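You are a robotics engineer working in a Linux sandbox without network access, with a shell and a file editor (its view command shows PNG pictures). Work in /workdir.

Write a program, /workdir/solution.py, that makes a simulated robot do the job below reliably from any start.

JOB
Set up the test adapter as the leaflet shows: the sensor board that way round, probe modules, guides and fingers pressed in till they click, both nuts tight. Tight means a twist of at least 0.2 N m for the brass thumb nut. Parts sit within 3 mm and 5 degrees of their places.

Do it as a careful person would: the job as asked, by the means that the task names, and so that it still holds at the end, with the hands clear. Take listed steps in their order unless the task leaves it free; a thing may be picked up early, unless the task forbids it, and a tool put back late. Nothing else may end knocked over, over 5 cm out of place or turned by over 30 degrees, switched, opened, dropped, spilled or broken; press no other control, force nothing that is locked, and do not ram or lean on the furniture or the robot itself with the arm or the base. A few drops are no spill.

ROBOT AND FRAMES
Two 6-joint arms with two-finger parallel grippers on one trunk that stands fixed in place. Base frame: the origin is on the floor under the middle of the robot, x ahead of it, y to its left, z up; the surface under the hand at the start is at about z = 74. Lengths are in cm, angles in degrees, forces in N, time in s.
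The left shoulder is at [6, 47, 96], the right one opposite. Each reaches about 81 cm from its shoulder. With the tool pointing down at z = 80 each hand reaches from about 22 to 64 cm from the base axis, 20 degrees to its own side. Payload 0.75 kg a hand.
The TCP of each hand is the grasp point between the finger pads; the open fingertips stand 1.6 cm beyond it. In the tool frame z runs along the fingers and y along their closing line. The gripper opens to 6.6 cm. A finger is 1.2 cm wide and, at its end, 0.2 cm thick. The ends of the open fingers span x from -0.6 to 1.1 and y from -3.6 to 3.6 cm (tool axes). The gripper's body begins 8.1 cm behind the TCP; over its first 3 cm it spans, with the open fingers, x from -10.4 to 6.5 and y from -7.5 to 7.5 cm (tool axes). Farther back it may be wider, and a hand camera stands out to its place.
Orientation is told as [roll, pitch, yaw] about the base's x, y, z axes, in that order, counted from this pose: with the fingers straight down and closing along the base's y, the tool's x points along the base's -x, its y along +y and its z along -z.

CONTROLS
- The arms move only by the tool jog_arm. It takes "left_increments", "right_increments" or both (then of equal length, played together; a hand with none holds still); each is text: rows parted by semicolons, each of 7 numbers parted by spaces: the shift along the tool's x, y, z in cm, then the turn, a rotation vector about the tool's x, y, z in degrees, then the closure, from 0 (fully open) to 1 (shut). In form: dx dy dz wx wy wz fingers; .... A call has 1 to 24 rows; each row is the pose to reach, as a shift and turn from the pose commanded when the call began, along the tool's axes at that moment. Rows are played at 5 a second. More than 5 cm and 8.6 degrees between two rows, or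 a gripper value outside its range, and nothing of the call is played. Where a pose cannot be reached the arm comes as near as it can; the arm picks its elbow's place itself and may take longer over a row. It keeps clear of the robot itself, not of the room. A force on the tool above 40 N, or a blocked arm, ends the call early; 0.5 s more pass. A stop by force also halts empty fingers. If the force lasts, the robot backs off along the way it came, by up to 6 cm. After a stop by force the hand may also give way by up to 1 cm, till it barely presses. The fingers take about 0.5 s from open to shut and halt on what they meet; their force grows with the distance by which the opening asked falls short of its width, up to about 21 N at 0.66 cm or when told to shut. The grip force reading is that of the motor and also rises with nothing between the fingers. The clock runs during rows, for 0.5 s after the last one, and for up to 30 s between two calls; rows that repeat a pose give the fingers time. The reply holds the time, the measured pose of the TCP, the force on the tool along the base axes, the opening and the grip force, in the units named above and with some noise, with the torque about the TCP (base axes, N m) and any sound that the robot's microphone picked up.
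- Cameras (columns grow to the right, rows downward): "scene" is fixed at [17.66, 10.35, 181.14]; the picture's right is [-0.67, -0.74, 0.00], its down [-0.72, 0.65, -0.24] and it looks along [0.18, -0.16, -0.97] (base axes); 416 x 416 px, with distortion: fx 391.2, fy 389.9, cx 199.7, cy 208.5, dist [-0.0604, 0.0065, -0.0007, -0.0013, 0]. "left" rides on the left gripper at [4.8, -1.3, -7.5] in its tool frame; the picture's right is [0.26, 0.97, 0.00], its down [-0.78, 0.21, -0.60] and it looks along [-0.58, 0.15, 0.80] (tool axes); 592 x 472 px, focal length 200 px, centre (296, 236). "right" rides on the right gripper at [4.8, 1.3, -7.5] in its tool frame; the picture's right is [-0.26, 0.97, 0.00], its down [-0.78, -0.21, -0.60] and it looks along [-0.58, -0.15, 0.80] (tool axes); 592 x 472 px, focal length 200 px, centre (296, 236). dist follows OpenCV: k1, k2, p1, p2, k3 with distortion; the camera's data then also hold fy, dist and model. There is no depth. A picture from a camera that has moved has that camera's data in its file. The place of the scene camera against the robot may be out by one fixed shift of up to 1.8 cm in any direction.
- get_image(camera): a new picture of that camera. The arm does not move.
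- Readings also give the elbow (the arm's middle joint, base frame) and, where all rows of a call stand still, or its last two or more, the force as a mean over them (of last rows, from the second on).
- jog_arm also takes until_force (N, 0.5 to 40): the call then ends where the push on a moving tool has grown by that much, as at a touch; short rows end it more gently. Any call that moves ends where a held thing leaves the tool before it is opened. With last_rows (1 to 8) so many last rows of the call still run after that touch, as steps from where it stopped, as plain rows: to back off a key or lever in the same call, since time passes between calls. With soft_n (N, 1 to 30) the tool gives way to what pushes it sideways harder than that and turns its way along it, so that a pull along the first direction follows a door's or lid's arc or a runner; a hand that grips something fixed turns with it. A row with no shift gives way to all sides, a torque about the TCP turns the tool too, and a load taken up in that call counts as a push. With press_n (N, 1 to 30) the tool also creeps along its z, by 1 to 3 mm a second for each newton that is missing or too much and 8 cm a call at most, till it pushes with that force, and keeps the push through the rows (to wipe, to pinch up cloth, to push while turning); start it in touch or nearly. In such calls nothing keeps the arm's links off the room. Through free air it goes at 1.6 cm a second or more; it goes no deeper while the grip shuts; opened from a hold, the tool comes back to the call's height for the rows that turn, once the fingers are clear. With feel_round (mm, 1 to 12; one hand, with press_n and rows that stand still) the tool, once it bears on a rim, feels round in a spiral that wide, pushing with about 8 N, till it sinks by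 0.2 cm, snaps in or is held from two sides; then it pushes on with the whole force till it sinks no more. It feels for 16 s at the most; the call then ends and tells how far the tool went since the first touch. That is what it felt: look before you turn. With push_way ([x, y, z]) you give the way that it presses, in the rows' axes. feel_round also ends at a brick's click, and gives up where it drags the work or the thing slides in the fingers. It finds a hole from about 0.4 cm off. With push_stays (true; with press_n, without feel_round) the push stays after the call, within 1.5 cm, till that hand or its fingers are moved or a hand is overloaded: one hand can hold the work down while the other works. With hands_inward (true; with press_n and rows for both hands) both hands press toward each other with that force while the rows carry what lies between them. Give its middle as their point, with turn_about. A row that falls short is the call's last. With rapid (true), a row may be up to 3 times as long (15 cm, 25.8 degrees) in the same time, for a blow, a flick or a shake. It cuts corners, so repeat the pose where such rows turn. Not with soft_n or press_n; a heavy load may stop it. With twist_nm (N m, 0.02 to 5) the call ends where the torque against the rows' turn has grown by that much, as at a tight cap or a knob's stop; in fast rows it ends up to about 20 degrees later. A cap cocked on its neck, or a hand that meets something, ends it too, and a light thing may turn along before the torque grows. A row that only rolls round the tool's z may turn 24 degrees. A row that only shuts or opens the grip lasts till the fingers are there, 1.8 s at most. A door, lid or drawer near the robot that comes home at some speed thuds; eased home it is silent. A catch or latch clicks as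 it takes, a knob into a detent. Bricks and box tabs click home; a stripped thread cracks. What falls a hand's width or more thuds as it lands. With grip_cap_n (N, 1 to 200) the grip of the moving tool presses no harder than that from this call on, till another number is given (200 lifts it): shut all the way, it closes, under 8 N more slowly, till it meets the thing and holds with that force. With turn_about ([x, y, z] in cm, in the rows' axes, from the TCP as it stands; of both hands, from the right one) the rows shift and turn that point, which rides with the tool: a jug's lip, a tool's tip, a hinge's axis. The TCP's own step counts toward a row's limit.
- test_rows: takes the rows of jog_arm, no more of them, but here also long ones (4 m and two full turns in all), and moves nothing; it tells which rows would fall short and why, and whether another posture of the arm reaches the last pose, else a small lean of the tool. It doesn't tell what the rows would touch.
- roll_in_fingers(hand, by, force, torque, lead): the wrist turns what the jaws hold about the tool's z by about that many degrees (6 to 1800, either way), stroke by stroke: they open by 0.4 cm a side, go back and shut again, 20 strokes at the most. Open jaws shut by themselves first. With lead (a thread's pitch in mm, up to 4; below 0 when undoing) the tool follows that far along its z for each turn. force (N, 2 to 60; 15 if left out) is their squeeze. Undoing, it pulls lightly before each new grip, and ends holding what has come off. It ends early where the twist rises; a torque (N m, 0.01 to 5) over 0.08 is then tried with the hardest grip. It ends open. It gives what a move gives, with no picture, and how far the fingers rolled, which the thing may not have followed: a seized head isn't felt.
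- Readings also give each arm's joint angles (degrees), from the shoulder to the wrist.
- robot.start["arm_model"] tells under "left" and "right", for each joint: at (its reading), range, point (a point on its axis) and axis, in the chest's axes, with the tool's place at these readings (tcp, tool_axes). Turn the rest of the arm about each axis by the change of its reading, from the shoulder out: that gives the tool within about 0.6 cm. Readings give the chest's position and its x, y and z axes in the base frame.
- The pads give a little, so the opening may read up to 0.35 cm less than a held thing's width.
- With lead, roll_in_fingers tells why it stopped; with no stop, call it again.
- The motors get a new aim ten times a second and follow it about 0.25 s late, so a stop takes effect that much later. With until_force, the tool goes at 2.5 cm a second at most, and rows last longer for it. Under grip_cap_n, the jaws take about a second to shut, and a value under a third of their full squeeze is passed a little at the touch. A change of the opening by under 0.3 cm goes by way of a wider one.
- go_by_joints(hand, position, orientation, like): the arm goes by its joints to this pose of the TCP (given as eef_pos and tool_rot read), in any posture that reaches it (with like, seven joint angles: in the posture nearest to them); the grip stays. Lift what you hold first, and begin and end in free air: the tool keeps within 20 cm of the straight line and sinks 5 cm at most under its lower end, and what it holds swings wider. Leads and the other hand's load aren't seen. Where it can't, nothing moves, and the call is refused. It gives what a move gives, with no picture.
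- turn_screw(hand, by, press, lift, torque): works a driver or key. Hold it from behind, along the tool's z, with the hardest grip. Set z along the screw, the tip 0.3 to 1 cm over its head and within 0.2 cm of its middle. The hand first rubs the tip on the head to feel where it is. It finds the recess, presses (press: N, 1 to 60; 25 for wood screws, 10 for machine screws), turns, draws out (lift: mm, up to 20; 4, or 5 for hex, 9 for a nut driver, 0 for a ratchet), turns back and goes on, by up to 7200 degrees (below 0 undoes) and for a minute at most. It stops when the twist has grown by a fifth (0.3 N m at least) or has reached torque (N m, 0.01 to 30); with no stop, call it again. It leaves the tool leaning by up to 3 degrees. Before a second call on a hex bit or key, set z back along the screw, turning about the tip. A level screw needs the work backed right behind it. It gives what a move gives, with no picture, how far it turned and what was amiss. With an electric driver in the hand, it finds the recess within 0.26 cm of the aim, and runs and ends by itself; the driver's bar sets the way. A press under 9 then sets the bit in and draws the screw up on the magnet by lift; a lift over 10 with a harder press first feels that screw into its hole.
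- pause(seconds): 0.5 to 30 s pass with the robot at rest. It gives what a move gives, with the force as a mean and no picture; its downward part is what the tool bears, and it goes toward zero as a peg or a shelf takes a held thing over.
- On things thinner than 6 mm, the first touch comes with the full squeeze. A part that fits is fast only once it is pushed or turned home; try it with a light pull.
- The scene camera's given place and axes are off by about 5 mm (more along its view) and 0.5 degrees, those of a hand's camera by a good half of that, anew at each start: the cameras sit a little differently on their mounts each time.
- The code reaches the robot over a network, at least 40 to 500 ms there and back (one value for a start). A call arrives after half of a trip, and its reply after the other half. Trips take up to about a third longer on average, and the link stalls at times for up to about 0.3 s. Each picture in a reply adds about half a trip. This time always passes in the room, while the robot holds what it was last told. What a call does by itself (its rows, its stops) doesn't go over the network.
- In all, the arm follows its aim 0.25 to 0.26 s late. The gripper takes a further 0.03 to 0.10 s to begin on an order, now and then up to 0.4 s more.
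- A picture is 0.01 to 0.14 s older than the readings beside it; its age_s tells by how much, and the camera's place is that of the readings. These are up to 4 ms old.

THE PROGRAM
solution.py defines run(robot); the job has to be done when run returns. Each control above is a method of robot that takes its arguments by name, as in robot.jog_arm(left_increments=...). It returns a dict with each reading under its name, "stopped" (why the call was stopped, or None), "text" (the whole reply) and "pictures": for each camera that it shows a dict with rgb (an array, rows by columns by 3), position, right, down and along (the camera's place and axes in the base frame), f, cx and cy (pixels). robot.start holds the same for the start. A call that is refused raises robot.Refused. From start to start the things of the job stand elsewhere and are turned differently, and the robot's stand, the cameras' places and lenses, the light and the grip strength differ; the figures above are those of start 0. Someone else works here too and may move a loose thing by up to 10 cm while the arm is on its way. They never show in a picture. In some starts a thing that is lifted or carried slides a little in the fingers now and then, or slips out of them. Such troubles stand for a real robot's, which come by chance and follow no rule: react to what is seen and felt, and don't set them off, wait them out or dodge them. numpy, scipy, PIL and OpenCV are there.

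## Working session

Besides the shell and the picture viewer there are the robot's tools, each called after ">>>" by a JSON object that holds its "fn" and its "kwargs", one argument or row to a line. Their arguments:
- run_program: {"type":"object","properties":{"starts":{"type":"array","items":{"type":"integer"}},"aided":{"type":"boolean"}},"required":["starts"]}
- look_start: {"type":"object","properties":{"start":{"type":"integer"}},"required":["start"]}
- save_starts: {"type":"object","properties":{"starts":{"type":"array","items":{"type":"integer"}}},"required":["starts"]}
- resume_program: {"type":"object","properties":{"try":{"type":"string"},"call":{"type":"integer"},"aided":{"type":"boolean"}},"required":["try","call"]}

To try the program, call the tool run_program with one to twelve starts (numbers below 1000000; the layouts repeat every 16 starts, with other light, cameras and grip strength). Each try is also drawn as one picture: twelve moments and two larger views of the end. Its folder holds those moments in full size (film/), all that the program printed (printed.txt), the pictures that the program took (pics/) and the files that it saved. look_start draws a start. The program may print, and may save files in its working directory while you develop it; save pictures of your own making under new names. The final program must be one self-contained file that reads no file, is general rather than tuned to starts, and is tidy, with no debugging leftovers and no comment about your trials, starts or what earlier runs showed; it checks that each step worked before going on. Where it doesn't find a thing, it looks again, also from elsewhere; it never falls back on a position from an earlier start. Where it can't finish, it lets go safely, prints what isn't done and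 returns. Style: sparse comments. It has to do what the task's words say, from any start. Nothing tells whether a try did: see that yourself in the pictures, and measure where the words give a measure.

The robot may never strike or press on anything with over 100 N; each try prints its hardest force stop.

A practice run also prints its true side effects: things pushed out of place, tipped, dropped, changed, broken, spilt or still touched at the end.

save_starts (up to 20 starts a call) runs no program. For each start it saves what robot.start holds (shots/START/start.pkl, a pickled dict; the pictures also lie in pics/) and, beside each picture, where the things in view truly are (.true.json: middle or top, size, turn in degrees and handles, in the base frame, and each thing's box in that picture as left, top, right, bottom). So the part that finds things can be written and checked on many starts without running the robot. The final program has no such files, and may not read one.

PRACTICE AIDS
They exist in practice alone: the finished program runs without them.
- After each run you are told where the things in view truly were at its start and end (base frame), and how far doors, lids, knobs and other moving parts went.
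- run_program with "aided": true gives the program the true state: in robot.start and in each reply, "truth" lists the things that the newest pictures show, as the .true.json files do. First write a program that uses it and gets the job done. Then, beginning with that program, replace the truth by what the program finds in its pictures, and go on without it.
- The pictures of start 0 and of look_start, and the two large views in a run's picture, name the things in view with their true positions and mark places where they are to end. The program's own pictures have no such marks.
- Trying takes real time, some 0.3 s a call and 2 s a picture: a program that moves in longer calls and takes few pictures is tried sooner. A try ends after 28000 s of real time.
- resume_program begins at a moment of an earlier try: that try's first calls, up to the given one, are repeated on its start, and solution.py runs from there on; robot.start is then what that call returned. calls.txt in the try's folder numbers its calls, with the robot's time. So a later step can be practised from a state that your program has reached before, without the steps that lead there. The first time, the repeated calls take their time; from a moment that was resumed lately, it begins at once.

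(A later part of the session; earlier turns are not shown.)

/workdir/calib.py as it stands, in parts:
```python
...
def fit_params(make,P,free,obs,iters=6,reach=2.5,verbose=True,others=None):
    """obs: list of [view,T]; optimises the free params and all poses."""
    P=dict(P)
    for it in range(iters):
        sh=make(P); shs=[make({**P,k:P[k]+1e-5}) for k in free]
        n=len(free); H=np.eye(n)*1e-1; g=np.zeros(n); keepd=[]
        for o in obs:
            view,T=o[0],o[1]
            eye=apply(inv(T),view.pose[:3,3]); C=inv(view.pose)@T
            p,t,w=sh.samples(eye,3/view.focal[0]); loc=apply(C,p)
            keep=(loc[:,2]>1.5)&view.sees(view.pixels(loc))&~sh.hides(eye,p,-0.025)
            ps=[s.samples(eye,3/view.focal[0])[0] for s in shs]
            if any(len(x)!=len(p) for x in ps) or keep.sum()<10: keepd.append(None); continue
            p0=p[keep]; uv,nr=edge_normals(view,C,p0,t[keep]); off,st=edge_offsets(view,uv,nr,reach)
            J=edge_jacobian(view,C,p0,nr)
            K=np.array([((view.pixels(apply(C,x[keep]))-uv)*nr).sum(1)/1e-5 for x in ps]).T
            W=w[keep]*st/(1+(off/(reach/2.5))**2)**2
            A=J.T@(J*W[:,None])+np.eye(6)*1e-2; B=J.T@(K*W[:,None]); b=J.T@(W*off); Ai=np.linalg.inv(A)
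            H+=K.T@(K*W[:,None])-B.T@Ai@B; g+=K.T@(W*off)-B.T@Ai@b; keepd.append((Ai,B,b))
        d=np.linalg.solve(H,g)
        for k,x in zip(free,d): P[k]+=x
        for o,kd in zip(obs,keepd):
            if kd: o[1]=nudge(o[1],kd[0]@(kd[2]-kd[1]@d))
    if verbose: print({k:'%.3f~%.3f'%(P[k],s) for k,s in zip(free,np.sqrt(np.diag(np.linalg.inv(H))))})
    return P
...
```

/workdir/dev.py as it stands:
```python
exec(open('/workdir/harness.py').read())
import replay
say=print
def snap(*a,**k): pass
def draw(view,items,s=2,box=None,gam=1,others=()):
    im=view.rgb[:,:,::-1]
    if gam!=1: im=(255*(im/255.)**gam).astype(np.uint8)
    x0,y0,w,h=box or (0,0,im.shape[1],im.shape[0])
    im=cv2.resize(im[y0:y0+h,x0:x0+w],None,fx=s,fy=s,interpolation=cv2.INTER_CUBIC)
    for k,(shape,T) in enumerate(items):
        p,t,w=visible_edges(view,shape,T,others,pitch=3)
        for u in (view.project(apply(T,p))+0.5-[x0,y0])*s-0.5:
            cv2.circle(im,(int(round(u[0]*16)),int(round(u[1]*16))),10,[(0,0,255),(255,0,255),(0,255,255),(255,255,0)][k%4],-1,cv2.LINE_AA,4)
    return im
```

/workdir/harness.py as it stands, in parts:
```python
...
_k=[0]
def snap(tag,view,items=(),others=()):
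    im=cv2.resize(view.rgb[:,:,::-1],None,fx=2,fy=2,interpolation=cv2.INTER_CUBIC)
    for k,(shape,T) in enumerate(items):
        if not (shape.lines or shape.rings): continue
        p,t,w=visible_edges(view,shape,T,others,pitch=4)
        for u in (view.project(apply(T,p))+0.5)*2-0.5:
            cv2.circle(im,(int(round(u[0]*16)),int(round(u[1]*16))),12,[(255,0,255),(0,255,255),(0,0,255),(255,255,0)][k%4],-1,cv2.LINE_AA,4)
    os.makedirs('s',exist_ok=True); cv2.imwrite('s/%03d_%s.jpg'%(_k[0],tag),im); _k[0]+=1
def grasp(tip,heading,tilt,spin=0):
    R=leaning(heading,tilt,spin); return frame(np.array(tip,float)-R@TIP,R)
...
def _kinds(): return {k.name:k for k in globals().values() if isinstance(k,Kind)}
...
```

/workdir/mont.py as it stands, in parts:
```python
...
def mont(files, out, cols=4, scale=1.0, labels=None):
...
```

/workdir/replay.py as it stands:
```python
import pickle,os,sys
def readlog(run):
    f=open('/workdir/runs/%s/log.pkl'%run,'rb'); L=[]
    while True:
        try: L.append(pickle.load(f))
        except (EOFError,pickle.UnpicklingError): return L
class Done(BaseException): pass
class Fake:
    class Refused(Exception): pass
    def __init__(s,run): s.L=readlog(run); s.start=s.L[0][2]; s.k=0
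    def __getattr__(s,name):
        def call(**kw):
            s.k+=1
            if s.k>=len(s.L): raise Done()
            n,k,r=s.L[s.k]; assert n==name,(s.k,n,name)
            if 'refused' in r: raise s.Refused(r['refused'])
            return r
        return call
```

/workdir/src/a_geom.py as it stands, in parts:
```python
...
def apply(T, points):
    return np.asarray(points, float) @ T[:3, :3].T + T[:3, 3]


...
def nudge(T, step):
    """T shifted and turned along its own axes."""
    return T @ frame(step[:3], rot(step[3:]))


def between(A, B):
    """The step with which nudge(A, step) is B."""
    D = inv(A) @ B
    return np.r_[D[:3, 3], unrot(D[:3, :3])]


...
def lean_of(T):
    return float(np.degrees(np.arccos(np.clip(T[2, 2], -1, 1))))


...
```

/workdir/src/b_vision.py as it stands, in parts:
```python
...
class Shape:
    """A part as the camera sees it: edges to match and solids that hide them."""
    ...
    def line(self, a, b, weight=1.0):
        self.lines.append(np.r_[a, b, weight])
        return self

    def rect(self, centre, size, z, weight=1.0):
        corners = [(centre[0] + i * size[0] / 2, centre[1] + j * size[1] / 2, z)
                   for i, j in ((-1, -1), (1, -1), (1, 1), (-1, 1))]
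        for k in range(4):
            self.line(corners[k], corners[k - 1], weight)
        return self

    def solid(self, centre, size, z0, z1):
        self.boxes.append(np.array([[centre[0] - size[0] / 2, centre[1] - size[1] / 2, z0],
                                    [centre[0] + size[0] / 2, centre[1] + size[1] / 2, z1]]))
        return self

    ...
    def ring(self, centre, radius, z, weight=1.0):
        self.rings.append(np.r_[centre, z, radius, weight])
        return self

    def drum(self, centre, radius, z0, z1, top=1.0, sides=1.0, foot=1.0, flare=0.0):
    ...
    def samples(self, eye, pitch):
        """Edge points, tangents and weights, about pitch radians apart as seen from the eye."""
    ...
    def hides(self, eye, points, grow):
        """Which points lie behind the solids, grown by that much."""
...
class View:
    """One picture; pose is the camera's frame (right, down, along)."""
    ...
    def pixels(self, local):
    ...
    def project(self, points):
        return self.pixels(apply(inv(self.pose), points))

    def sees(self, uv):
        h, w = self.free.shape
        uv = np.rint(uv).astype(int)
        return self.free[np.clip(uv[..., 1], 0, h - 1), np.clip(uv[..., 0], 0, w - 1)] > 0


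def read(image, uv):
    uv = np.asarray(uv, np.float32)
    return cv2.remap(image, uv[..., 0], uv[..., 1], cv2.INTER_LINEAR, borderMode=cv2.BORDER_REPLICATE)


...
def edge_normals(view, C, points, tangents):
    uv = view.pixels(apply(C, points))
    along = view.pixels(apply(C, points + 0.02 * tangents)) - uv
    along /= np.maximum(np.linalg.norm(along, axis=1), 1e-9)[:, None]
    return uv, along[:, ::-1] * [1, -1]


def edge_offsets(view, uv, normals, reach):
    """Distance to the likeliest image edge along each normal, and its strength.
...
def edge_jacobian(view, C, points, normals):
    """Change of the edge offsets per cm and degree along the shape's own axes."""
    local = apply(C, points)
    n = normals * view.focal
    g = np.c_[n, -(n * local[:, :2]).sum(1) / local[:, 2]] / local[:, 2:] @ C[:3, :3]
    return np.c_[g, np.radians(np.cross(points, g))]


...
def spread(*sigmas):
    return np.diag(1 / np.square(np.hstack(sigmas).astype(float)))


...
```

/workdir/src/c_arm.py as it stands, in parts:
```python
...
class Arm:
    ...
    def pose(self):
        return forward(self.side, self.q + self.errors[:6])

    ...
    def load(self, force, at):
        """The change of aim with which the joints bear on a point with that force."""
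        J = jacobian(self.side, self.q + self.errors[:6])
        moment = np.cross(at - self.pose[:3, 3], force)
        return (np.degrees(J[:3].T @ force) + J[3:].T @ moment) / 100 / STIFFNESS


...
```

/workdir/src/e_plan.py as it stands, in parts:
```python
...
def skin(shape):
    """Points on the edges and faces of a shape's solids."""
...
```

View /workdir/v/a.png

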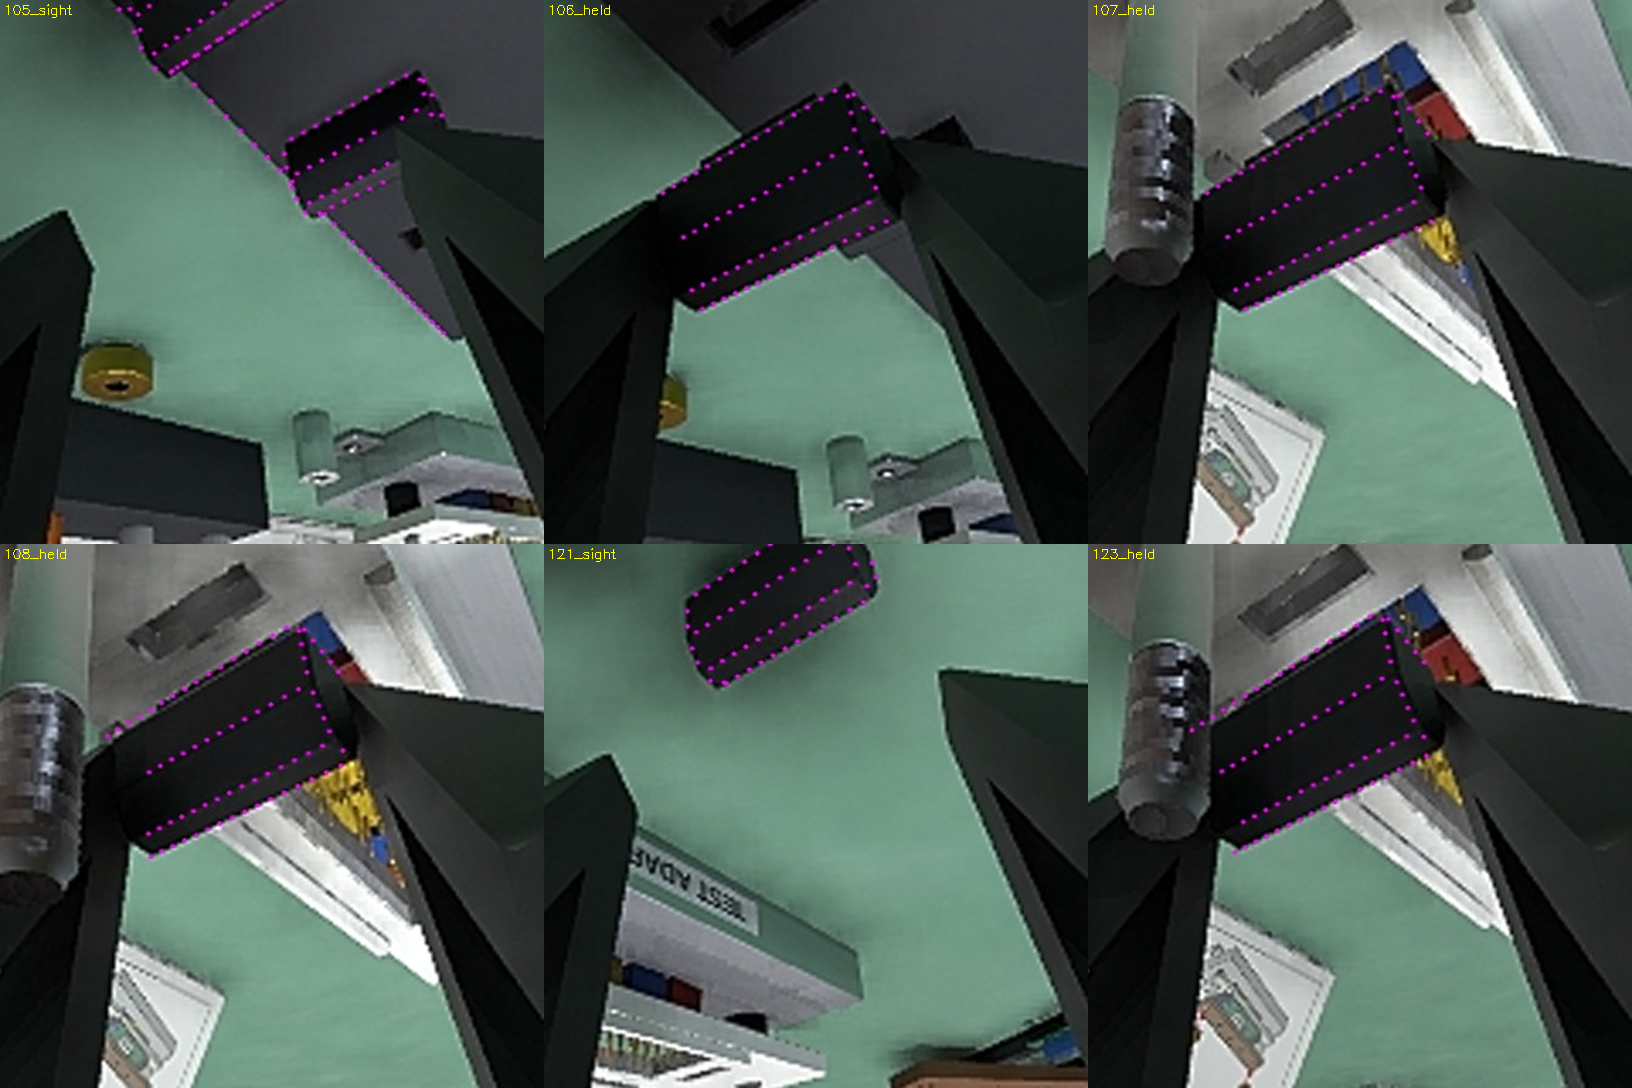

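```bash
cd /workdir; cp -r src src_035; cat > collect.py <<'E'
import sys,os
src=open('/workdir/dev.py').read().replace("open('/workdir/harness.py').read()","open('/workdir/harness.py').read().replace('/workdir/src/','/workdir/%s/')"%sys.argv[2])
exec(src)
run_=sys.argv[1]; fake=replay.Fake(run_); fake.n=0; obs=[]
def say(*a): pass
def dbg(*a): pass
def snap(tag,view,items=(),others=()):
    for shape,T in items[:1]:
        for k in _kinds().values():
            if k.shape is shape or (tag=='sight' and shape.lines and len(k.shape.lines)==len(shape.lines) and np.allclose(k.shape.lines,shape.lines)) or (tag=='sight' and not shape.lines and not k.shape.lines and np.allclose(k.shape.drums[0],shape.drums[0])):
                obs.append((fake.k,tag,k.name,view.pose.copy(),T.copy(),np.packbits(view.free))); break
import builtins; builtins.print=lambda *a:None
try: run(fake)
except (replay.Done,AssertionError) as e: sys.stdout.write('%s %d %r\n'%(run_,fake.k,e))
pickle.dump(obs,open('/workdir/runs/%s/obs.pkl'%run_,'wb'))
E
(python3 collect.py 035_start0 src_035; python3 collect.py 035_start1 src_035) > v/c0.log 2>&1 &
(python3 collect.py 035_start3 src_035; python3 collect.py 035_start2 src_035) > v/c1.log 2>&1 &
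sleep 1; awk '/CHECKPOINT s5/{f=1} f' runs/035_start3/out.txt | tr -s ' ' | grep "^land\|^ seen\|=====\|HALT\|^examine\|^press\|^plan\|staged\|<<" | cut -c1-62 | awk '/^land/{printf "%s |", $0; next}{print}' | head -90
```

```text
===== short sleeve [ 0. -9.5 0. ] attempt 0 call 326
plan short sleeve direct 0.60 ('right', 0, 15)
land 0 (0, 0) miss [ 0.25 -0.08] z 1.01 -0.7 [ 0.29 -0.4 -0.19 | seen [0.24 0.12 1. ] lean 0.7
land 1 (0, 0) miss [ 0.33 -0.15] z 0.30 2.8 [-0.24 -1.19 -0.05 | seen [0.37 0.08 0.3 ] lean 1.3
land 2 (0, 0) miss [0.04 0.27] z 0.35 2.0 [ 0.16 -1.5 0.02] | seen [-0.1 0.26 0.32] lean 1.5
land 3 (-0.1, 0) miss [-0. -0.14] z 0.29 0.0 [-0.11 -1.22 0.15 | seen [-0.02 -0.16 0.27] lean 1.0
land 4 (0.1, 0) miss [-0.04 -0.08] z 0.30 -0.5 [-0.15 -0.92 -0 | seen [0.13 0.01 0.33] lean 0.8
land 5 (0, 0.1) miss [0.06 0.21] z 0.30 -1.3 [-0.16 -1.24 0.01 | seen [-0.07 0.26 0.31] lean 1.5
land 6 (0, -0.1) miss [ 0.05 -0.19] z 0.29 1.4 [-0.26 -1.24 0. | seen [ 0.21 -0.23 0.32] lean 1.2
land 7 (-0.2, 0) miss [-0.1 -0.06] z 0.19 -1.3 [-0.27 -1.09 0. | seen [-0.21 -0.18 0.18] lean 1.2
land 8 (0.2, 0) miss [ 0.11 -0.07] z 0.35 0.0 [-0.26 -1.15 -0. | seen [0.3 0.14 0.35] lean 1.3
land 9 (0, 0.2) miss [-0.06 0.1 ] z 0.34 -1.6 [ 0.09 -1.12 0.1 | seen [-0.21 0.25 0.33] lean 1.3
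land 10 (0, -0.2) miss [ 0.07 -0.05] z 0.29 1.9 [-0.01 -1.25 0 | seen [ 0.18 -0.17 0.32] lean 1.0
HALT the short sleeve does not go into its hole
===== short sleeve [ 0. -9.5 0. ] attempt 1 call 370
plan short sleeve direct 0.60 ('right', 0, 15)
land 0 (0, 0) miss [-0.12 0.03] z 0.75 -0.6 [ 0.19 0.32 -0.13] | seen [-0.11 -0.02 0.74] lean 0.4
land 1 (0, 0) miss [ 0.17 -0.05] z 0.22 3.3 [ 0.03 -0.66 -0.09 | seen [0.19 0.07 0.25] lean 1.4
land 2 (0, 0) miss [0.11 0.26] z 0.24 1.9 [-0.01 -0.74 0.29] | seen [-0.03 0.32 0.24] lean 1.2
land 3 (-0.1, 0) miss [0.13 0.09] z 0.22 15.3 [ 0.18 -0.74 0.1 | seen [-0.03 0.13 0.22] lean 0.5
land 4 (0.1, 0) miss [-0.07 0.03] z 0.23 4.6 [ 0.08 -0.66 -0.0 | seen [0.01 0.09 0.24] lean 0.5
land 5 (0, 0.1) miss [-0.28 -0.21] z -0.57 -1.1 [ 0.09 0.03 -0 | seen [-0.17 -0.21 -0.58] lean 0.3
examine ['0.43', '0.43', '0.47', '0.40', '0.22', '0.16', '0.12
===== short sleeve [0. 9.5 0. ] attempt 0 call 415
plan short sleeve direct 0.74 ('left', 0, 27)
land 0 (0, 0) miss [ 0. -0.18] z 1.01 -1.7 [-0.26 -0.25 0.03] | seen [-0.11 -0.16 1. ] lean 0.5
land 1 (0, 0) miss [ 0.03 -0.21] z 0.14 -1.7 [-0.44 -0.62 0.01 | seen [-0.11 -0.18 0.16] lean 0.9
land 2 (0, 0) miss [0.09 0.04] z 0.09 2.8 [-0.26 -0.53 0.3 ] | seen [ 0.05 -0.02 0.06] lean 0.6
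land 3 (-0.1, 0) miss [-0.06 0.01] z -0.14 -2.7 [-0.13 -0.13 0 | seen [-0.1 0.1 -0.15] lean 0.2
land 4 (0.1, 0) miss [ 0.26 -0.13] z 0.14 1.1 [-0.5 -0.62 0.17 | seen [ 0.18 -0.33 0.14] lean 0.7
land 5 (0, 0.1) miss [-0.18 -0.08] z -0.95 3.2 [-0.24 -0.02 0. | seen [-0.14 0.13 -1. ] lean 0.3
examine ['0.66', '0.66', '0.66', '0.28', '0.27', '0.16', '0.30
===== carrier [0. 0. 1.8] attempt 0 call 454
plan carrier direct 2.83 ('left', 0, 43)
land 0 (0, 0) miss [-0.16 -0.16] z 0.29 1.9 [ 0.29 0.51 -0.05] | seen [-0.24 -0.02 0.32] lean 0.5
land 1 (0, 0) miss [0.02 0.07] z -0.46 2.2 [0.27 0.01 0. ] | seen [ 0.06 0.04 -0.45] lean 0.3
examine ['0.80', '0.80', '0.80', '0.53', '0.42', '0.54', '0.50
===== guide [ 0. -6.84 2.6 ] attempt 0 call 481
plan guide direct 2.14 ('right', 90, 31)
land 0 (0, 0) miss [-0.21 0.05] z 0.49 2.5 [-0.08 0.5 -0.07] | seen [-0.23 -0.07 0.44] lean 0.6
land 1 (0, 0) miss [ 0.04 -0.04] z -0.01 1.2 [-0.12 0.05 0.08] | << 501 jog_arm None heard: snap
 seen [ 0.01 -0.07 -0.53] lean 0.6
examine ['0.88', '0.89', '0.57', '0.64', '0.49', '0.58', '0.58
===== guide [0. 6.84 2.6 ] attempt 0 call 506
plan guide direct 4.85 ('right', 69.6, 47)
land 0 (0, 0) miss [-0.22 -0.05] z 0.22 3.1 [-0.48 0.13 -0.15] | seen [-0.11 -0.26 0.28] lean 0.3
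land 1 (0, 0) miss [ 0.13 -0.02] z 0.06 -5.2 [-0.04 0.16 -0.02 | seen [-0.29 -0.57 -0.16] lean 1.6
land 2 (0, 0) miss [0.06 0.16] z 0.31 -4.7 [ 0.13 0.22 -0. ] | seen [-0.23 0.03 0.27] lean 0.7
land 3 (-0.1, 0) miss [0.08 0.01] z 0.96 -2.2 [ 0.38 -0.26 0.3 | seen [-0.24 -0.39 0.21] lean 0.9
land 4 (0.1, 0) miss [0.01 0.05] z 0.31 2.5 [0.17 0.06 0.2 ] | seen [0.02 0.16 0.24] lean 0.9
land 5 (0, 0.1) miss [-0.06 0.03] z 0.23 5.0 [0.31 0.42 0.14] | seen [-0.06 0.35 0.31] lean 5.7
 << 557 jog_arm None right hand out of reach, approached as fa
HALT the right arm was stopped on its way
===== guide [0. 6.84 2.6 ] attempt 1 call 557
plan guide direct 1.95 ('left', -69.6, 35)
land 0 (0, 0) miss [-0.28 0.09] z 0.05 2.1 [0.54 0.6 0.22] | seen [-0.07 0.3 -0.09] lean 0.9
land 1 (0, 0) miss [ 0.02 -0.01] z 0.05 3.4 [ 0.02 0.03 -0.04] | seen [ 0.07 0.06 -0.03] lean 0.2
 << 589 jog_arm None heard: snap
land 2 (0, 0) miss [-0.11 0.21] z 0.26 -3.4 [ 0.43 -0.02 -0.25 | seen [0.03 0.18 0.3 ] lean 1.3
examine ['0.82', '0.85', '0.63', '0.57', '0.63', '0.56', '0.45
===== sensor board [0. 0. 2.6] attempt 0 call 595
plan sensor board direct 4.01 ('left', -38.6, 47)
land 0 (0, 0) miss [-0.17 -0.07] z 0.46 -4.5 [0.25 0.28 0.03] | seen [-0.21 -0. 0.5 ] lean 1.9
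land 1 (0, 0) miss [0.06 0.02] z -1.51 5.2 [ 0.1 -0.28 -0.03] | seen [ 0.1 -0.07 -1.51] lean 1.4
examine ['0.76', '0.75', '0.75', '0.45'] 82 [ 0. 0. -0.01 0.32
===== tall sleeve [ 0. -9.5 2.6] attempt 0 call 618
plan tall sleeve direct 0.63 ('right', 0, 15)
HALT the tall sleeve is not where it was
===== tall sleeve [ 0. -9.5 2.6] attempt 1 call 623
plan tall sleeve direct 0.63 ('right', 0, 15)
HALT the tall sleeve is not where it was
===== tall sleeve [ 0. -9.5 2.6] attempt 2 call 631
plan tall sleeve direct 0.63 ('right', 0, 15)
HALT the tall sleeve is not where it was
===== tall sleeve [ 0. -9.5 2.6] attempt 3 call 639
plan tall sleeve direct 0.63 ('right', 0, 15)
HALT the tall sleeve is not where it was
===== tall sleeve [ 0. -9.5 2.6] attempt 4 call 647
plan tall sleeve direct 0.63 ('right', 0, 15)
HALT the tall sleeve is not where it was
===== tall sleeve [ 0. -9.5 2.6] attempt 5 call 655
plan tall sleeve direct 0.63 ('right', 0, 15)
HALT the tall sleeve is not where it was
===== tall sleeve [ 0. -9.5 2.6] attempt 6 call 663
plan tall sleeve direct 0.63 ('right', 0, 15)
HALT the tall sleeve is not where it was
===== tall sleeve [ 0. -9.5 2.6] attempt 7 call 671
plan tall sleeve direct 0.63 ('right', 0, 15)
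HALT the tall sleeve is not where it was
===== tall sleeve [ 0. -9.5 2.6] attempt 8 call 679
```

```bash
cd /workdir; sleep 420; cat v/c0.log v/c1.log; ls -la runs/035*/obs.pkl; ps aux | grep collect | head -4 | cut -c1-150
```

```text
Traceback (most recent call last):
  File "/workdir/collect.py", line 13, in <module>
    try: run(fake)
  File "/workdir/src_035/h_job.py", line 336, in run
    job.install(seat)
  File "/workdir/src_035/h_job.py", line 305, in install
    self.fetch(seat)
  File "/workdir/src_035/h_job.py", line 289, in fetch
    self.pick(self.plan(thing, seat), max(3.5, thing.kind.foot * bool(thing.holder) + 1.6,
  File "/workdir/src_035/g_hands.py", line 101, in pick
    self.sight(arm, thing)
  File "/workdir/src_035/f_bench.py", line 174, in sight
    dbg('sight', thing.kind.name, 'share %.2f n %d tint %.2f' % (fit.share, fit.count, match), between(main.pose, fit.pose), snap('sight', view, [(shape, fit.pose)]))
  File "/workdir/collect.py", line 10, in snap
    if k.shape is shape or (tag=='sight' and shape.lines and len(k.shape.lines)==len(shape.lines) and np.allclose(k.shape.lines,shape.lines)) or (tag=='sight' and not shape.lines and not k.shape.lines and np.allclose(k.shape.drums[0],shape.drums[0])):
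IndexError: list index out of range
Traceback (most recent call last):
  File "/workdir/collect.py", line 13, in <module>
    try: run(fake)
  File "/workdir/src_035/h_job.py", line 336, in run
    job.install(seat)
  File "/workdir/src_035/h_job.py", line 305, in install
    self.fetch(seat)
  File "/workdir/src_035/h_job.py", line 289, in fetch
    self.pick(self.plan(thing, seat), max(3.5, thing.kind.foot * bool(thing.holder) + 1.6,
  File "/workdir/src_035/g_hands.py", line 101, in pick
    self.sight(arm, thing)
  File "/workdir/src_035/f_bench.py", line 174, in sight
    dbg('sight', thing.kind.name, 'share %.2f n %d tint %.2f' % (fit.share, fit.count, match), between(main.pose, fit.pose), snap('sight', view, [(shape, fit.pose)]))
  File "/workdir/collect.py", line 10, in snap
    if k.shape is shape or (tag=='sight' and shape.lines and len(k.shape.lines)==len(shape.lines) and np.allclose(k.shape.lines,shape.lines)) or (tag=='sight' and not shape.lines and not k.shape.lines and np.allclose(k.shape.drums[0],shape.drums[0])):
IndexError: list index out of range
Traceback (most recent call last):
  File "/workdir/collect.py", line 13, in <module>
    try: run(fake)
  File "/workdir/src_035/h_job.py", line 336, in run
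    job.install(seat)
  File "/workdir/src_035/h_job.py", line 305, in install
    self.fetch(seat)
  File "/workdir/src_035/h_job.py", line 289, in fetch
    self.pick(self.plan(thing, seat), max(3.5, thing.kind.foot * bool(thing.holder) + 1.6,
  File "/workdir/src_035/g_hands.py", line 101, in pick
    self.sight(arm, thing)
  File "/workdir/src_035/f_bench.py", line 174, in sight
    dbg('sight', thing.kind.name, 'share %.2f n %d tint %.2f' % (fit.share, fit.count, match), between(main.pose, fit.pose), snap('sight', view, [(shape, fit.pose)]))
  File "/workdir/collect.py", line 10, in snap
    if k.shape is shape or (tag=='sight' and shape.lines and len(k.shape.lines)==len(shape.lines) and np.allclose(k.shape.lines,shape.lines)) or (tag=='sight' and not shape.lines and not k.shape.lines and np.allclose(k.shape.drums[0],shape.drums[0])):
IndexError: list index out of range
Traceback (most recent call last):
  File "/workdir/collect.py", line 13, in <module>
    try: run(fake)
  File "/workdir/src_035/h_job.py", line 336, in run
    job.install(seat)
  File "/workdir/src_035/h_job.py", line 305, in install
    self.fetch(seat)
  File "/workdir/src_035/h_job.py", line 289, in fetch
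    self.pick(self.plan(thing, seat), max(3.5, thing.kind.foot * bool(thing.holder) + 1.6,
  File "/workdir/src_035/g_hands.py", line 101, in pick
    self.sight(arm, thing)
  File "/workdir/src_035/f_bench.py", line 174, in sight
    dbg('sight', thing.kind.name, 'share %.2f n %d tint %.2f' % (fit.share, fit.count, match), between(main.pose, fit.pose), snap('sight', view, [(shape, fit.pose)]))
  File "/workdir/collect.py", line 10, in snap
    if k.shape is shape or (tag=='sight' and shape.lines and len(k.shape.lines)==len(shape.lines) and np.allclose(k.shape.lines,shape.lines)) or (tag=='sight' and not shape.lines and not k.shape.lines and np.allclose(k.shape.drums[0],shape.drums[0])):
IndexError: list index out of range
agent     4624  0.0  0.0   4320  2648 ?        S    16:47   0:00 grep collectls: cannot access 'runs/035*/obs.pkl': No such file or directory
```

```bash
cd /workdir; python3 - <<'E'
s=open('collect.py').read()
a=s.index("    for shape,T in items[:1]:"); b=s.index("import builtins")
s=s[:a]+"""    loc=sys._getframe(1).f_locals
    if tag in('sight','held','examine'):
        th=loc['hold'].thing if tag=='held' else loc.get('main') or loc['thing']
        obs.append((fake.k,tag,th.kind.name,view.pose.copy(),items[0][1].copy(),np.packbits(view.free),loc['self'].active.pose))
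"""+s[b:]
s=s.replace("except (replay.Done,AssertionError) as e","except (replay.Done,Exception) as e")
open('collect.py','w').write(s)
h=open('harness.py').read()
h=h.replace("def snap(tag,view,items=(),others=()):\n","""def snap(tag,view,items=(),others=()):
    loc=sys._getframe(1).f_locals
    if tag in('sight','held','examine','nut'):
        th=loc['hold'].thing if tag=='held' else loc.get('main') or loc.get('thing') or loc['nut']
        with open('obs.log','ab') as f: pickle.dump((loc['self'].robot.n,tag,th.kind.name,view.pose.copy(),items[0][1].copy(),np.packbits(view.free),loc['self'].active.pose),f)
""")
h=h.replace("im); _k[0]+=1","im); _k[0]+=1\n    return '#%d'%(_k[0]-1)")
open('harness.py','w').write(h)
E
export OMP_NUM_THREADS=1
(python3 collect.py 035_start0 src_035; python3 collect.py 035_start1 src_035) > v/c0.log 2>&1 &
(python3 collect.py 035_start3 src_035; python3 collect.py 035_start2 src_035) > v/c1.log 2>&1 &
time wait; cat v/c0.log v/c1.log; ls -la runs/035*/obs.pkl
```

```text
-rw-r--r-- 1 agent agent 8510408 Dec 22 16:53 runs/035_start0/obs.pkl
-rw-r--r-- 1 agent agent 4290650 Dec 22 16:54 runs/035_start1/obs.pkl
-rw-r--r-- 1 agent agent 5992761 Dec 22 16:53 runs/035_start2/obs.pkl
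-rw-r--r-- 1 agent agent 5283519 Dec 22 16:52 runs/035_start3/obs.pkl
real	3m8.448s
user	5m22.386s
sys	0m8.905s
```

```bash
cd /workdir; cat > refit.py <<'E'
exec(open('dev.py').read())
def getobs(runs,name,tags,every=1,most=6):
    out=[]
    for run in runs:
        L=replay.readlog(run)
        if os.path.exists('runs/%s/obs.pkl'%run): O=pickle.load(open('runs/%s/obs.pkl'%run,'rb'))
        else:
            O=[];f=open('runs/%s/obs.log'%run,'rb')
            try:
                while 1: O.append(pickle.load(f))
            except EOFError: pass
        pics=[k for k in range(len(L)) if 'refused' not in L[k][2]]
        cnt=0
        for n,tag,kind,pose,T,free,tool in O:
            if kind==name:
                cnt=cnt+1 if tag=='held' else 0
                if tag in tags and cnt<=most:
                    e=L[pics[n]]; v=View(e[2]['pictures'][e[1]['camera']]); v.pose=pose; v.free=np.unpackbits(free).reshape(v.free.shape); v.tag=(run,n,tag,cnt); v.tool=tool
                    out.append([v,T,tag])
    return out[::every]
def fitp(make,P,free,obs,iters=7,reach=2.5):
    P=dict(P); obs=[[o[0],o[1],o[2],o[1]] for o in obs]
    for it in range(iters):
        sh=make(P); shs=[make({**P,k:P[k]+1e-5}) for k in free]
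        n=len(free); H=np.eye(n)*1; g=np.zeros(n); keepd=[]
        for o in obs:
            view,T=o[0],o[1]
            eye=apply(inv(T),view.pose[:3,3]); C=inv(view.pose)@T
            p,t,w=sh.samples(eye,3/view.focal[0]); loc=apply(C,p)
            keep=(loc[:,2]>1.5)&view.sees(view.pixels(loc))&~sh.hides(eye,p,-0.025)
            ps=[s.samples(eye,3/view.focal[0])[0] for s in shs]
            if any(len(x)!=len(p) for x in ps) or keep.sum()<10: keepd.append(None); continue
            p0=p[keep]; uv,nr=edge_normals(view,C,p0,t[keep]); off,st=edge_offsets(view,uv,nr,reach)
            J=edge_jacobian(view,C,p0,nr)
            K=np.array([((view.pixels(apply(C,x[keep]))-uv)*nr).sum(1)/1e-5 for x in ps]).T
            W=w[keep]*st/(1+(off/(reach/2.5))**2)**2
            I=spread(.5,.5,.03,.2,.2,3) if o[2]!='held' else spread(.5,.5,.5,3,3,3)
            A=J.T@(J*W[:,None])+I; B=J.T@(K*W[:,None]); b=J.T@(W*off)+I@between(T,o[3]); Ai=np.linalg.inv(A)
            H+=K.T@(K*W[:,None])-B.T@Ai@B; g+=K.T@(W*off)-B.T@Ai@b; keepd.append((Ai,B,b))
        d=np.linalg.solve(H,g)
        for k,x in zip(free,d): P[k]+=x
        for o,kd in zip(obs,keepd):
            if kd: o[1]=nudge(o[1],kd[0]@(kd[2]-kd[1]@d))
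    print(len(obs),{k:'%.3f~%.3f'%(P[k],s) for k,s in zip(free,np.sqrt(np.diag(np.linalg.inv(H))))})
    return P,obs
def show(make,P,obs,out='v/a.png',cols=4,half=45,s=4.5):
    from mont import mont
    ims=[]
    for o in obs:
        u=o[0].project(apply(o[1],skin(make(P)).mean(0))[None])[0].astype(int); x,y=np.clip(u-half,0,[592-2*half,472-2*half])
        ims.append(draw(o[0],[(make(P),o[1])],s,(x,y,2*half,2*half),0.7))
    mont(ims,out,cols,1,['%s %d %s'%(o[0].tag[0][-1],o[0].tag[1],o[2]) for o in obs])
R35=['035_start%d'%k for k in range(4)]
E
cat > t30.py <<'E'
exec(open('refit.py').read())
def tube(P): return Shape().drum((0,0),P['r'],0,P['h']).ring((0,0),P['i'],P['h'],.6)
O=[o for o in getobs(R35,'short sleeve',('sight','held'),most=3) if not(o[0].tag[0][-1]=='0' and o[0].tag[1]>248) and not (o[0].tag[0][-1]=='1' and o[0].tag[1]>490)]
S=[o for o in O if o[2]=='sight' and lean_of(o[1])<5]; Hh=[o for o in O if o[2]=='held']
print([round(o[1][2,3],2) for o in S])
P,o1=fitp(tube,dict(r=.82,h=1.8,i=.45),['r','h','i'],S)
P2,o2=fitp(tube,dict(r=P['r'],h=1.8,i=.45),['h','i'],Hh)
T=[o for o in getobs(R35,'tall sleeve',('sight','held'),most=3)]
P3,o3=fitp(tube,dict(r=.82,h=3,i=.45),['r','h','i'],[o for o in T if o[2]=='sight' and lean_of(o[1])<5])
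show(tube,P,o1[:4]+o2[::3][:8])
E
python3 t30.py
```

```text
[np.float64(74.01), np.float64(74.01), np.float64(74.0), np.float64(74.01), np.float64(74.02), np.float64(74.01), np.float64(74.01), np.float64(74.0), np.float64(74.01)]
9 {'r': '0.887~0.004', 'h': '1.806~0.016', 'i': '0.475~0.007'}
24 {'h': '1.781~0.016', 'i': '0.457~0.005'}
19 {'r': '0.872~0.003', 'h': '3.033~0.011', 'i': '0.457~0.005'}
```

View /workdir/v/a.png

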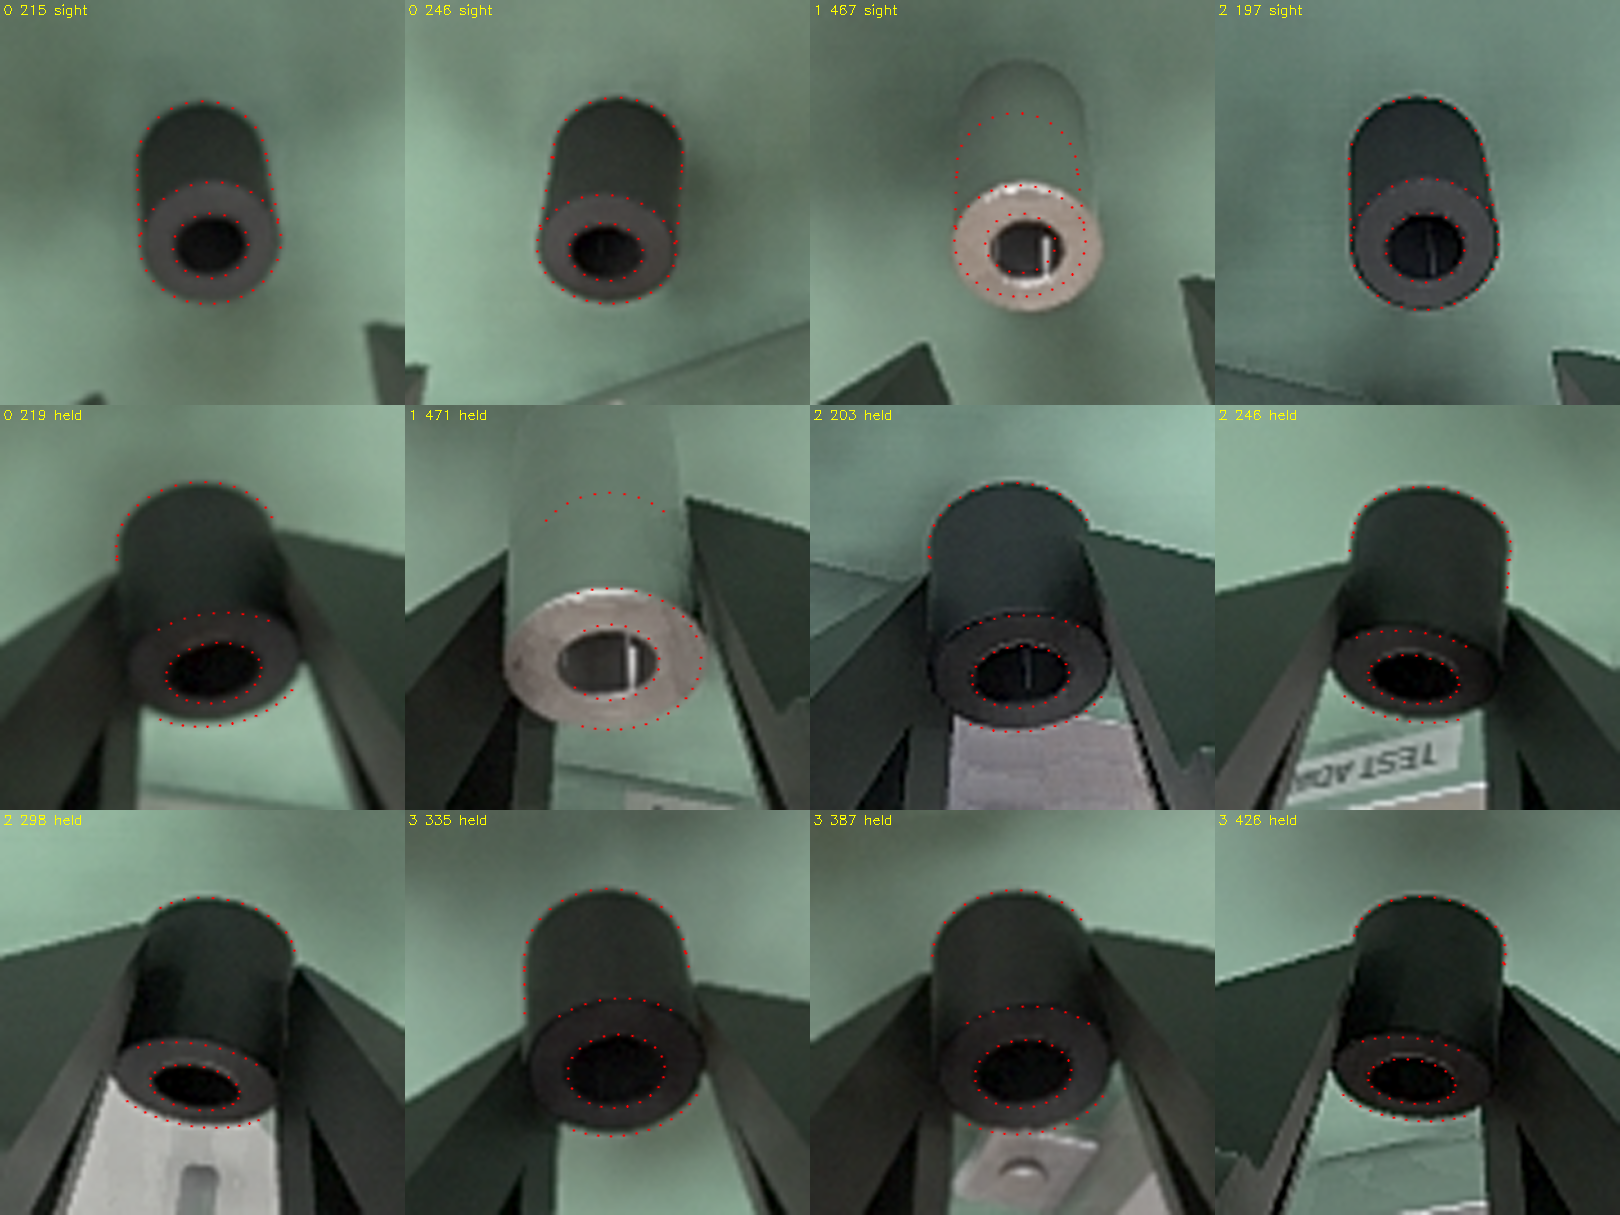

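```bash
cd /workdir; cat > t30.py <<'E'
exec(open('refit.py').read())
def tube(P): return Shape().drum((0,0),P['r'],0,P['h'],top=0,foot=0).ring((0,0),P['e'],P['h']).ring((0,0),P['f'],0).ring((0,0),P['i'],P['h'],.6)
def tube(P):
    s=Shape().drum((0,0),P['r'],P['c'],P['h']-P['c']).ring((0,0),P['i'],P['h'],.6); return s
O=[o for o in getobs(R35,'short sleeve',('sight','held'),most=3) if not(o[0].tag[0][-1]=='0' and o[0].tag[1]>248) and not (o[0].tag[0][-1]=='1')]
P,o1=fitp(tube,dict(r=.88,h=1.8,i=.45,c=.01),['r','c','i'],O)
T=[o for o in getobs(R35,'tall sleeve',('sight','held'),most=6) if lean_of(o[1])<7]
P,o1=fitp(tube,dict(r=.88,h=3.0,i=.45,c=.01),['r','c','i'],T)
def guide(P):
    shape = Shape().solid((0, 0), (2*P['a'], 2*P['b']), 0, P['s']).solid((0, 0), (2*P['a'], 2*P['c']), 0, P['h'])
    shape.box((0,0),(P['ta'],P['tb']),-P['t'],0,top=0)
    outline = [(-P['b'], 0), (-P['b'], P['s']), (-P['c'], P['h']), (P['c'], P['h']), (P['b'], P['s']), (P['b'], 0)]
    for k, (y, z) in enumerate(outline):
        shape.line((-P['a'], y, z), (P['a'], y, z), 1.0 if z < 0.5 else 0.6)
        for x in (-P['a'], P['a']): shape.line((x, y, z), (x, *outline[k - 1]))
    return shape
G=[o for o in getobs(R35,'guide',('sight','held','examine'),most=1) if not(o[0].tag[0][-1]=='2' and o[0].tag[1]>725)]
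P=dict(a=1.59,b=.59,s=1.,c=.22,h=1.57,ta=1.9,tb=.55,t=.6)
P,o2=fitp(guide,P,['a','b','s','c','h','ta','t'],G,reach=3)
P,o2=fitp(guide,P,['a','b','s','c','h','ta','tb','t'],o2,reach=2)
show(guide,P,o2[::3][:12],half=50,s=4)
E
python3 t30.py
```

```text
29 {'r': '0.888~0.003', 'c': '0.012~0.004', 'i': '0.464~0.004'}
24 {'r': '0.879~0.003', 'c': '-0.009~0.005', 'i': '0.446~0.005'}
36 {'a': '1.603~0.004', 'b': '0.606~0.004', 's': '1.062~0.007', 'c': '0.232~0.003', 'h': '1.595~0.007', 'ta': '2.003~0.017', 't': '0.566~0.009'}
36 {'a': '1.603~0.004', 'b': '0.607~0.004', 's': '1.062~0.008', 'c': '0.232~0.003', 'h': '1.592~0.008', 'ta': '2.015~0.018', 'tb': '0.584~0.026', 't': '0.552~0.017'}
```

View /workdir/v/a.png

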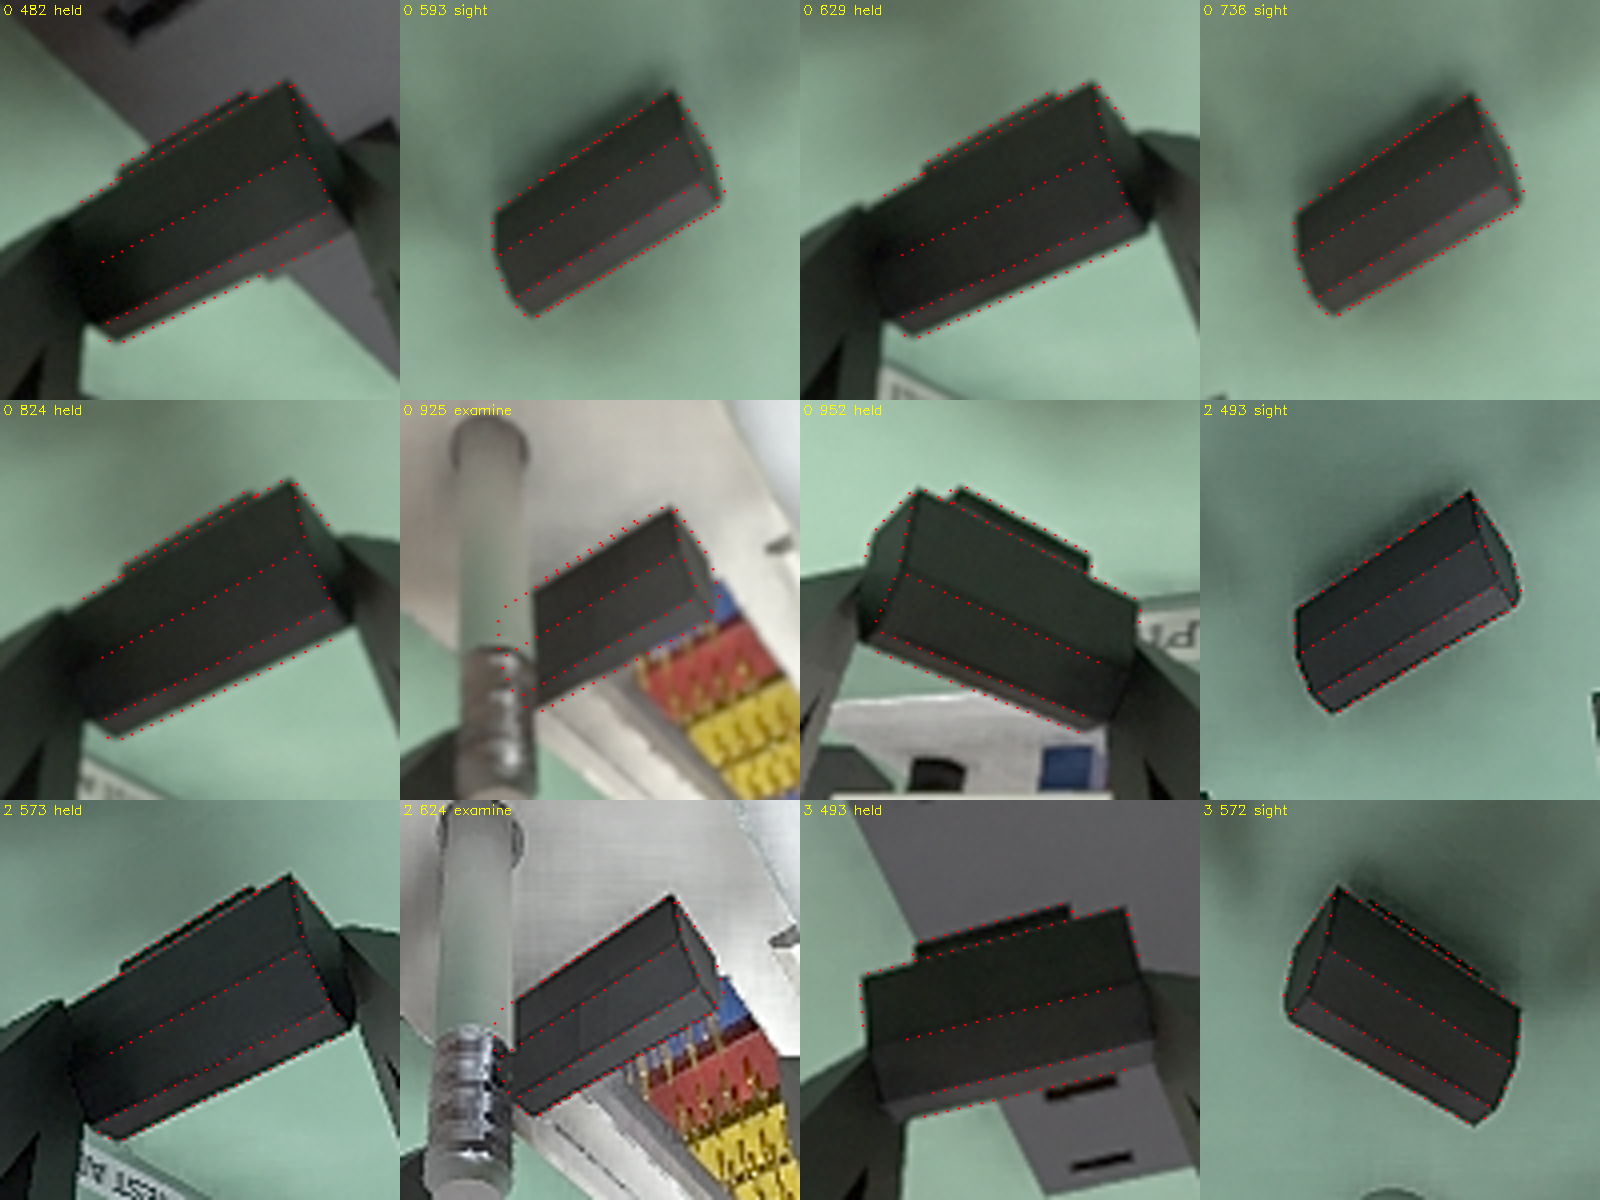

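```bash
cd /workdir; cat > t30.py <<'E'
exec(open('refit.py').read())
def carrier(P):
    t=P['t']
    shape = Shape().box((0, 0), (P['w'], P['l']), 0, t, foot=0.6).rect((0, 0), (P['ww'], P['wl']), t)
    shape.boxes.clear()
    for i in (-1, 1):
        shape.solid((0, i * (P['l']+P['wl'])/4), (P['w'], (P['l']-P['wl'])/2), 0, t).solid((i * (P['w']+P['ww'])/4, 0), ((P['w']-P['ww'])/2, 12.0), 0, t)
        shape.rect((0, i * P['sy']), (P['sa'], P['sb']), t).ring((0, i * P['st']), P['hr'], t)
        shape.line((i * P['rx'], -6.1, P['rh']), (i * P['rx'], 6.1, P['rh']), 0.4).solid((i * 2.6, 0), (0.4, 12.3), t, 1.2)
    return shape
G=[o for o in getobs(R35,'carrier',('sight','held','examine'),most=4)]
P=dict(w=5.6,l=21.6,t=.8,ww=3.08,wl=11.52,sy=6.84,sa=2.02,sb=.66,st=9.5,hr=.43,rx=2.81,rh=1.25)
P,o2=fitp(carrier,P,[k for k in P if k not in('st','l')],G,reach=2.5)
def board(P): return Shape().box((0, 0), (P['w'], P['l']), 0, P['t'], foot=0.3, sides=0).box((0, 0), (P['a'], P['b']), P['t'], P['h'], foot=0.6).box((0, -P['cy']), (P['ca'], P['cb']), P['t'], P['ch'])
B=getobs(R35,'sensor board',('sight','held','examine'),most=4)
Q=dict(w=4.6,l=12.4,t=.16,a=2.39,b=3.0,h=1.56,cy=5.42,ca=3.17,cb=.79,ch=1.16)
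Q,o3=fitp(board,Q,[k for k in Q if k not in('t','l')],B,reach=2.5)
show(carrier,P,o2[::4][:6],cols=3,half=130,s=2)
E
python3 t30.py
```

```text
30 {'w': '5.523~0.008', 't': '0.760~0.003', 'ww': '3.064~0.006', 'wl': '11.557~0.013', 'sy': '6.827~0.006', 'sa': '2.038~0.013', 'sb': '0.701~0.007', 'hr': '0.468~0.004', 'rx': '2.795~0.005', 'rh': '1.272~0.004'}
13 {'w': '4.605~0.011', 'a': '2.373~0.013', 'b': '2.950~0.009', 'h': '1.553~0.004', 'cy': '5.447~0.017', 'ca': '3.150~0.020', 'cb': '0.763~0.017', 'ch': '1.091~0.011'}
```

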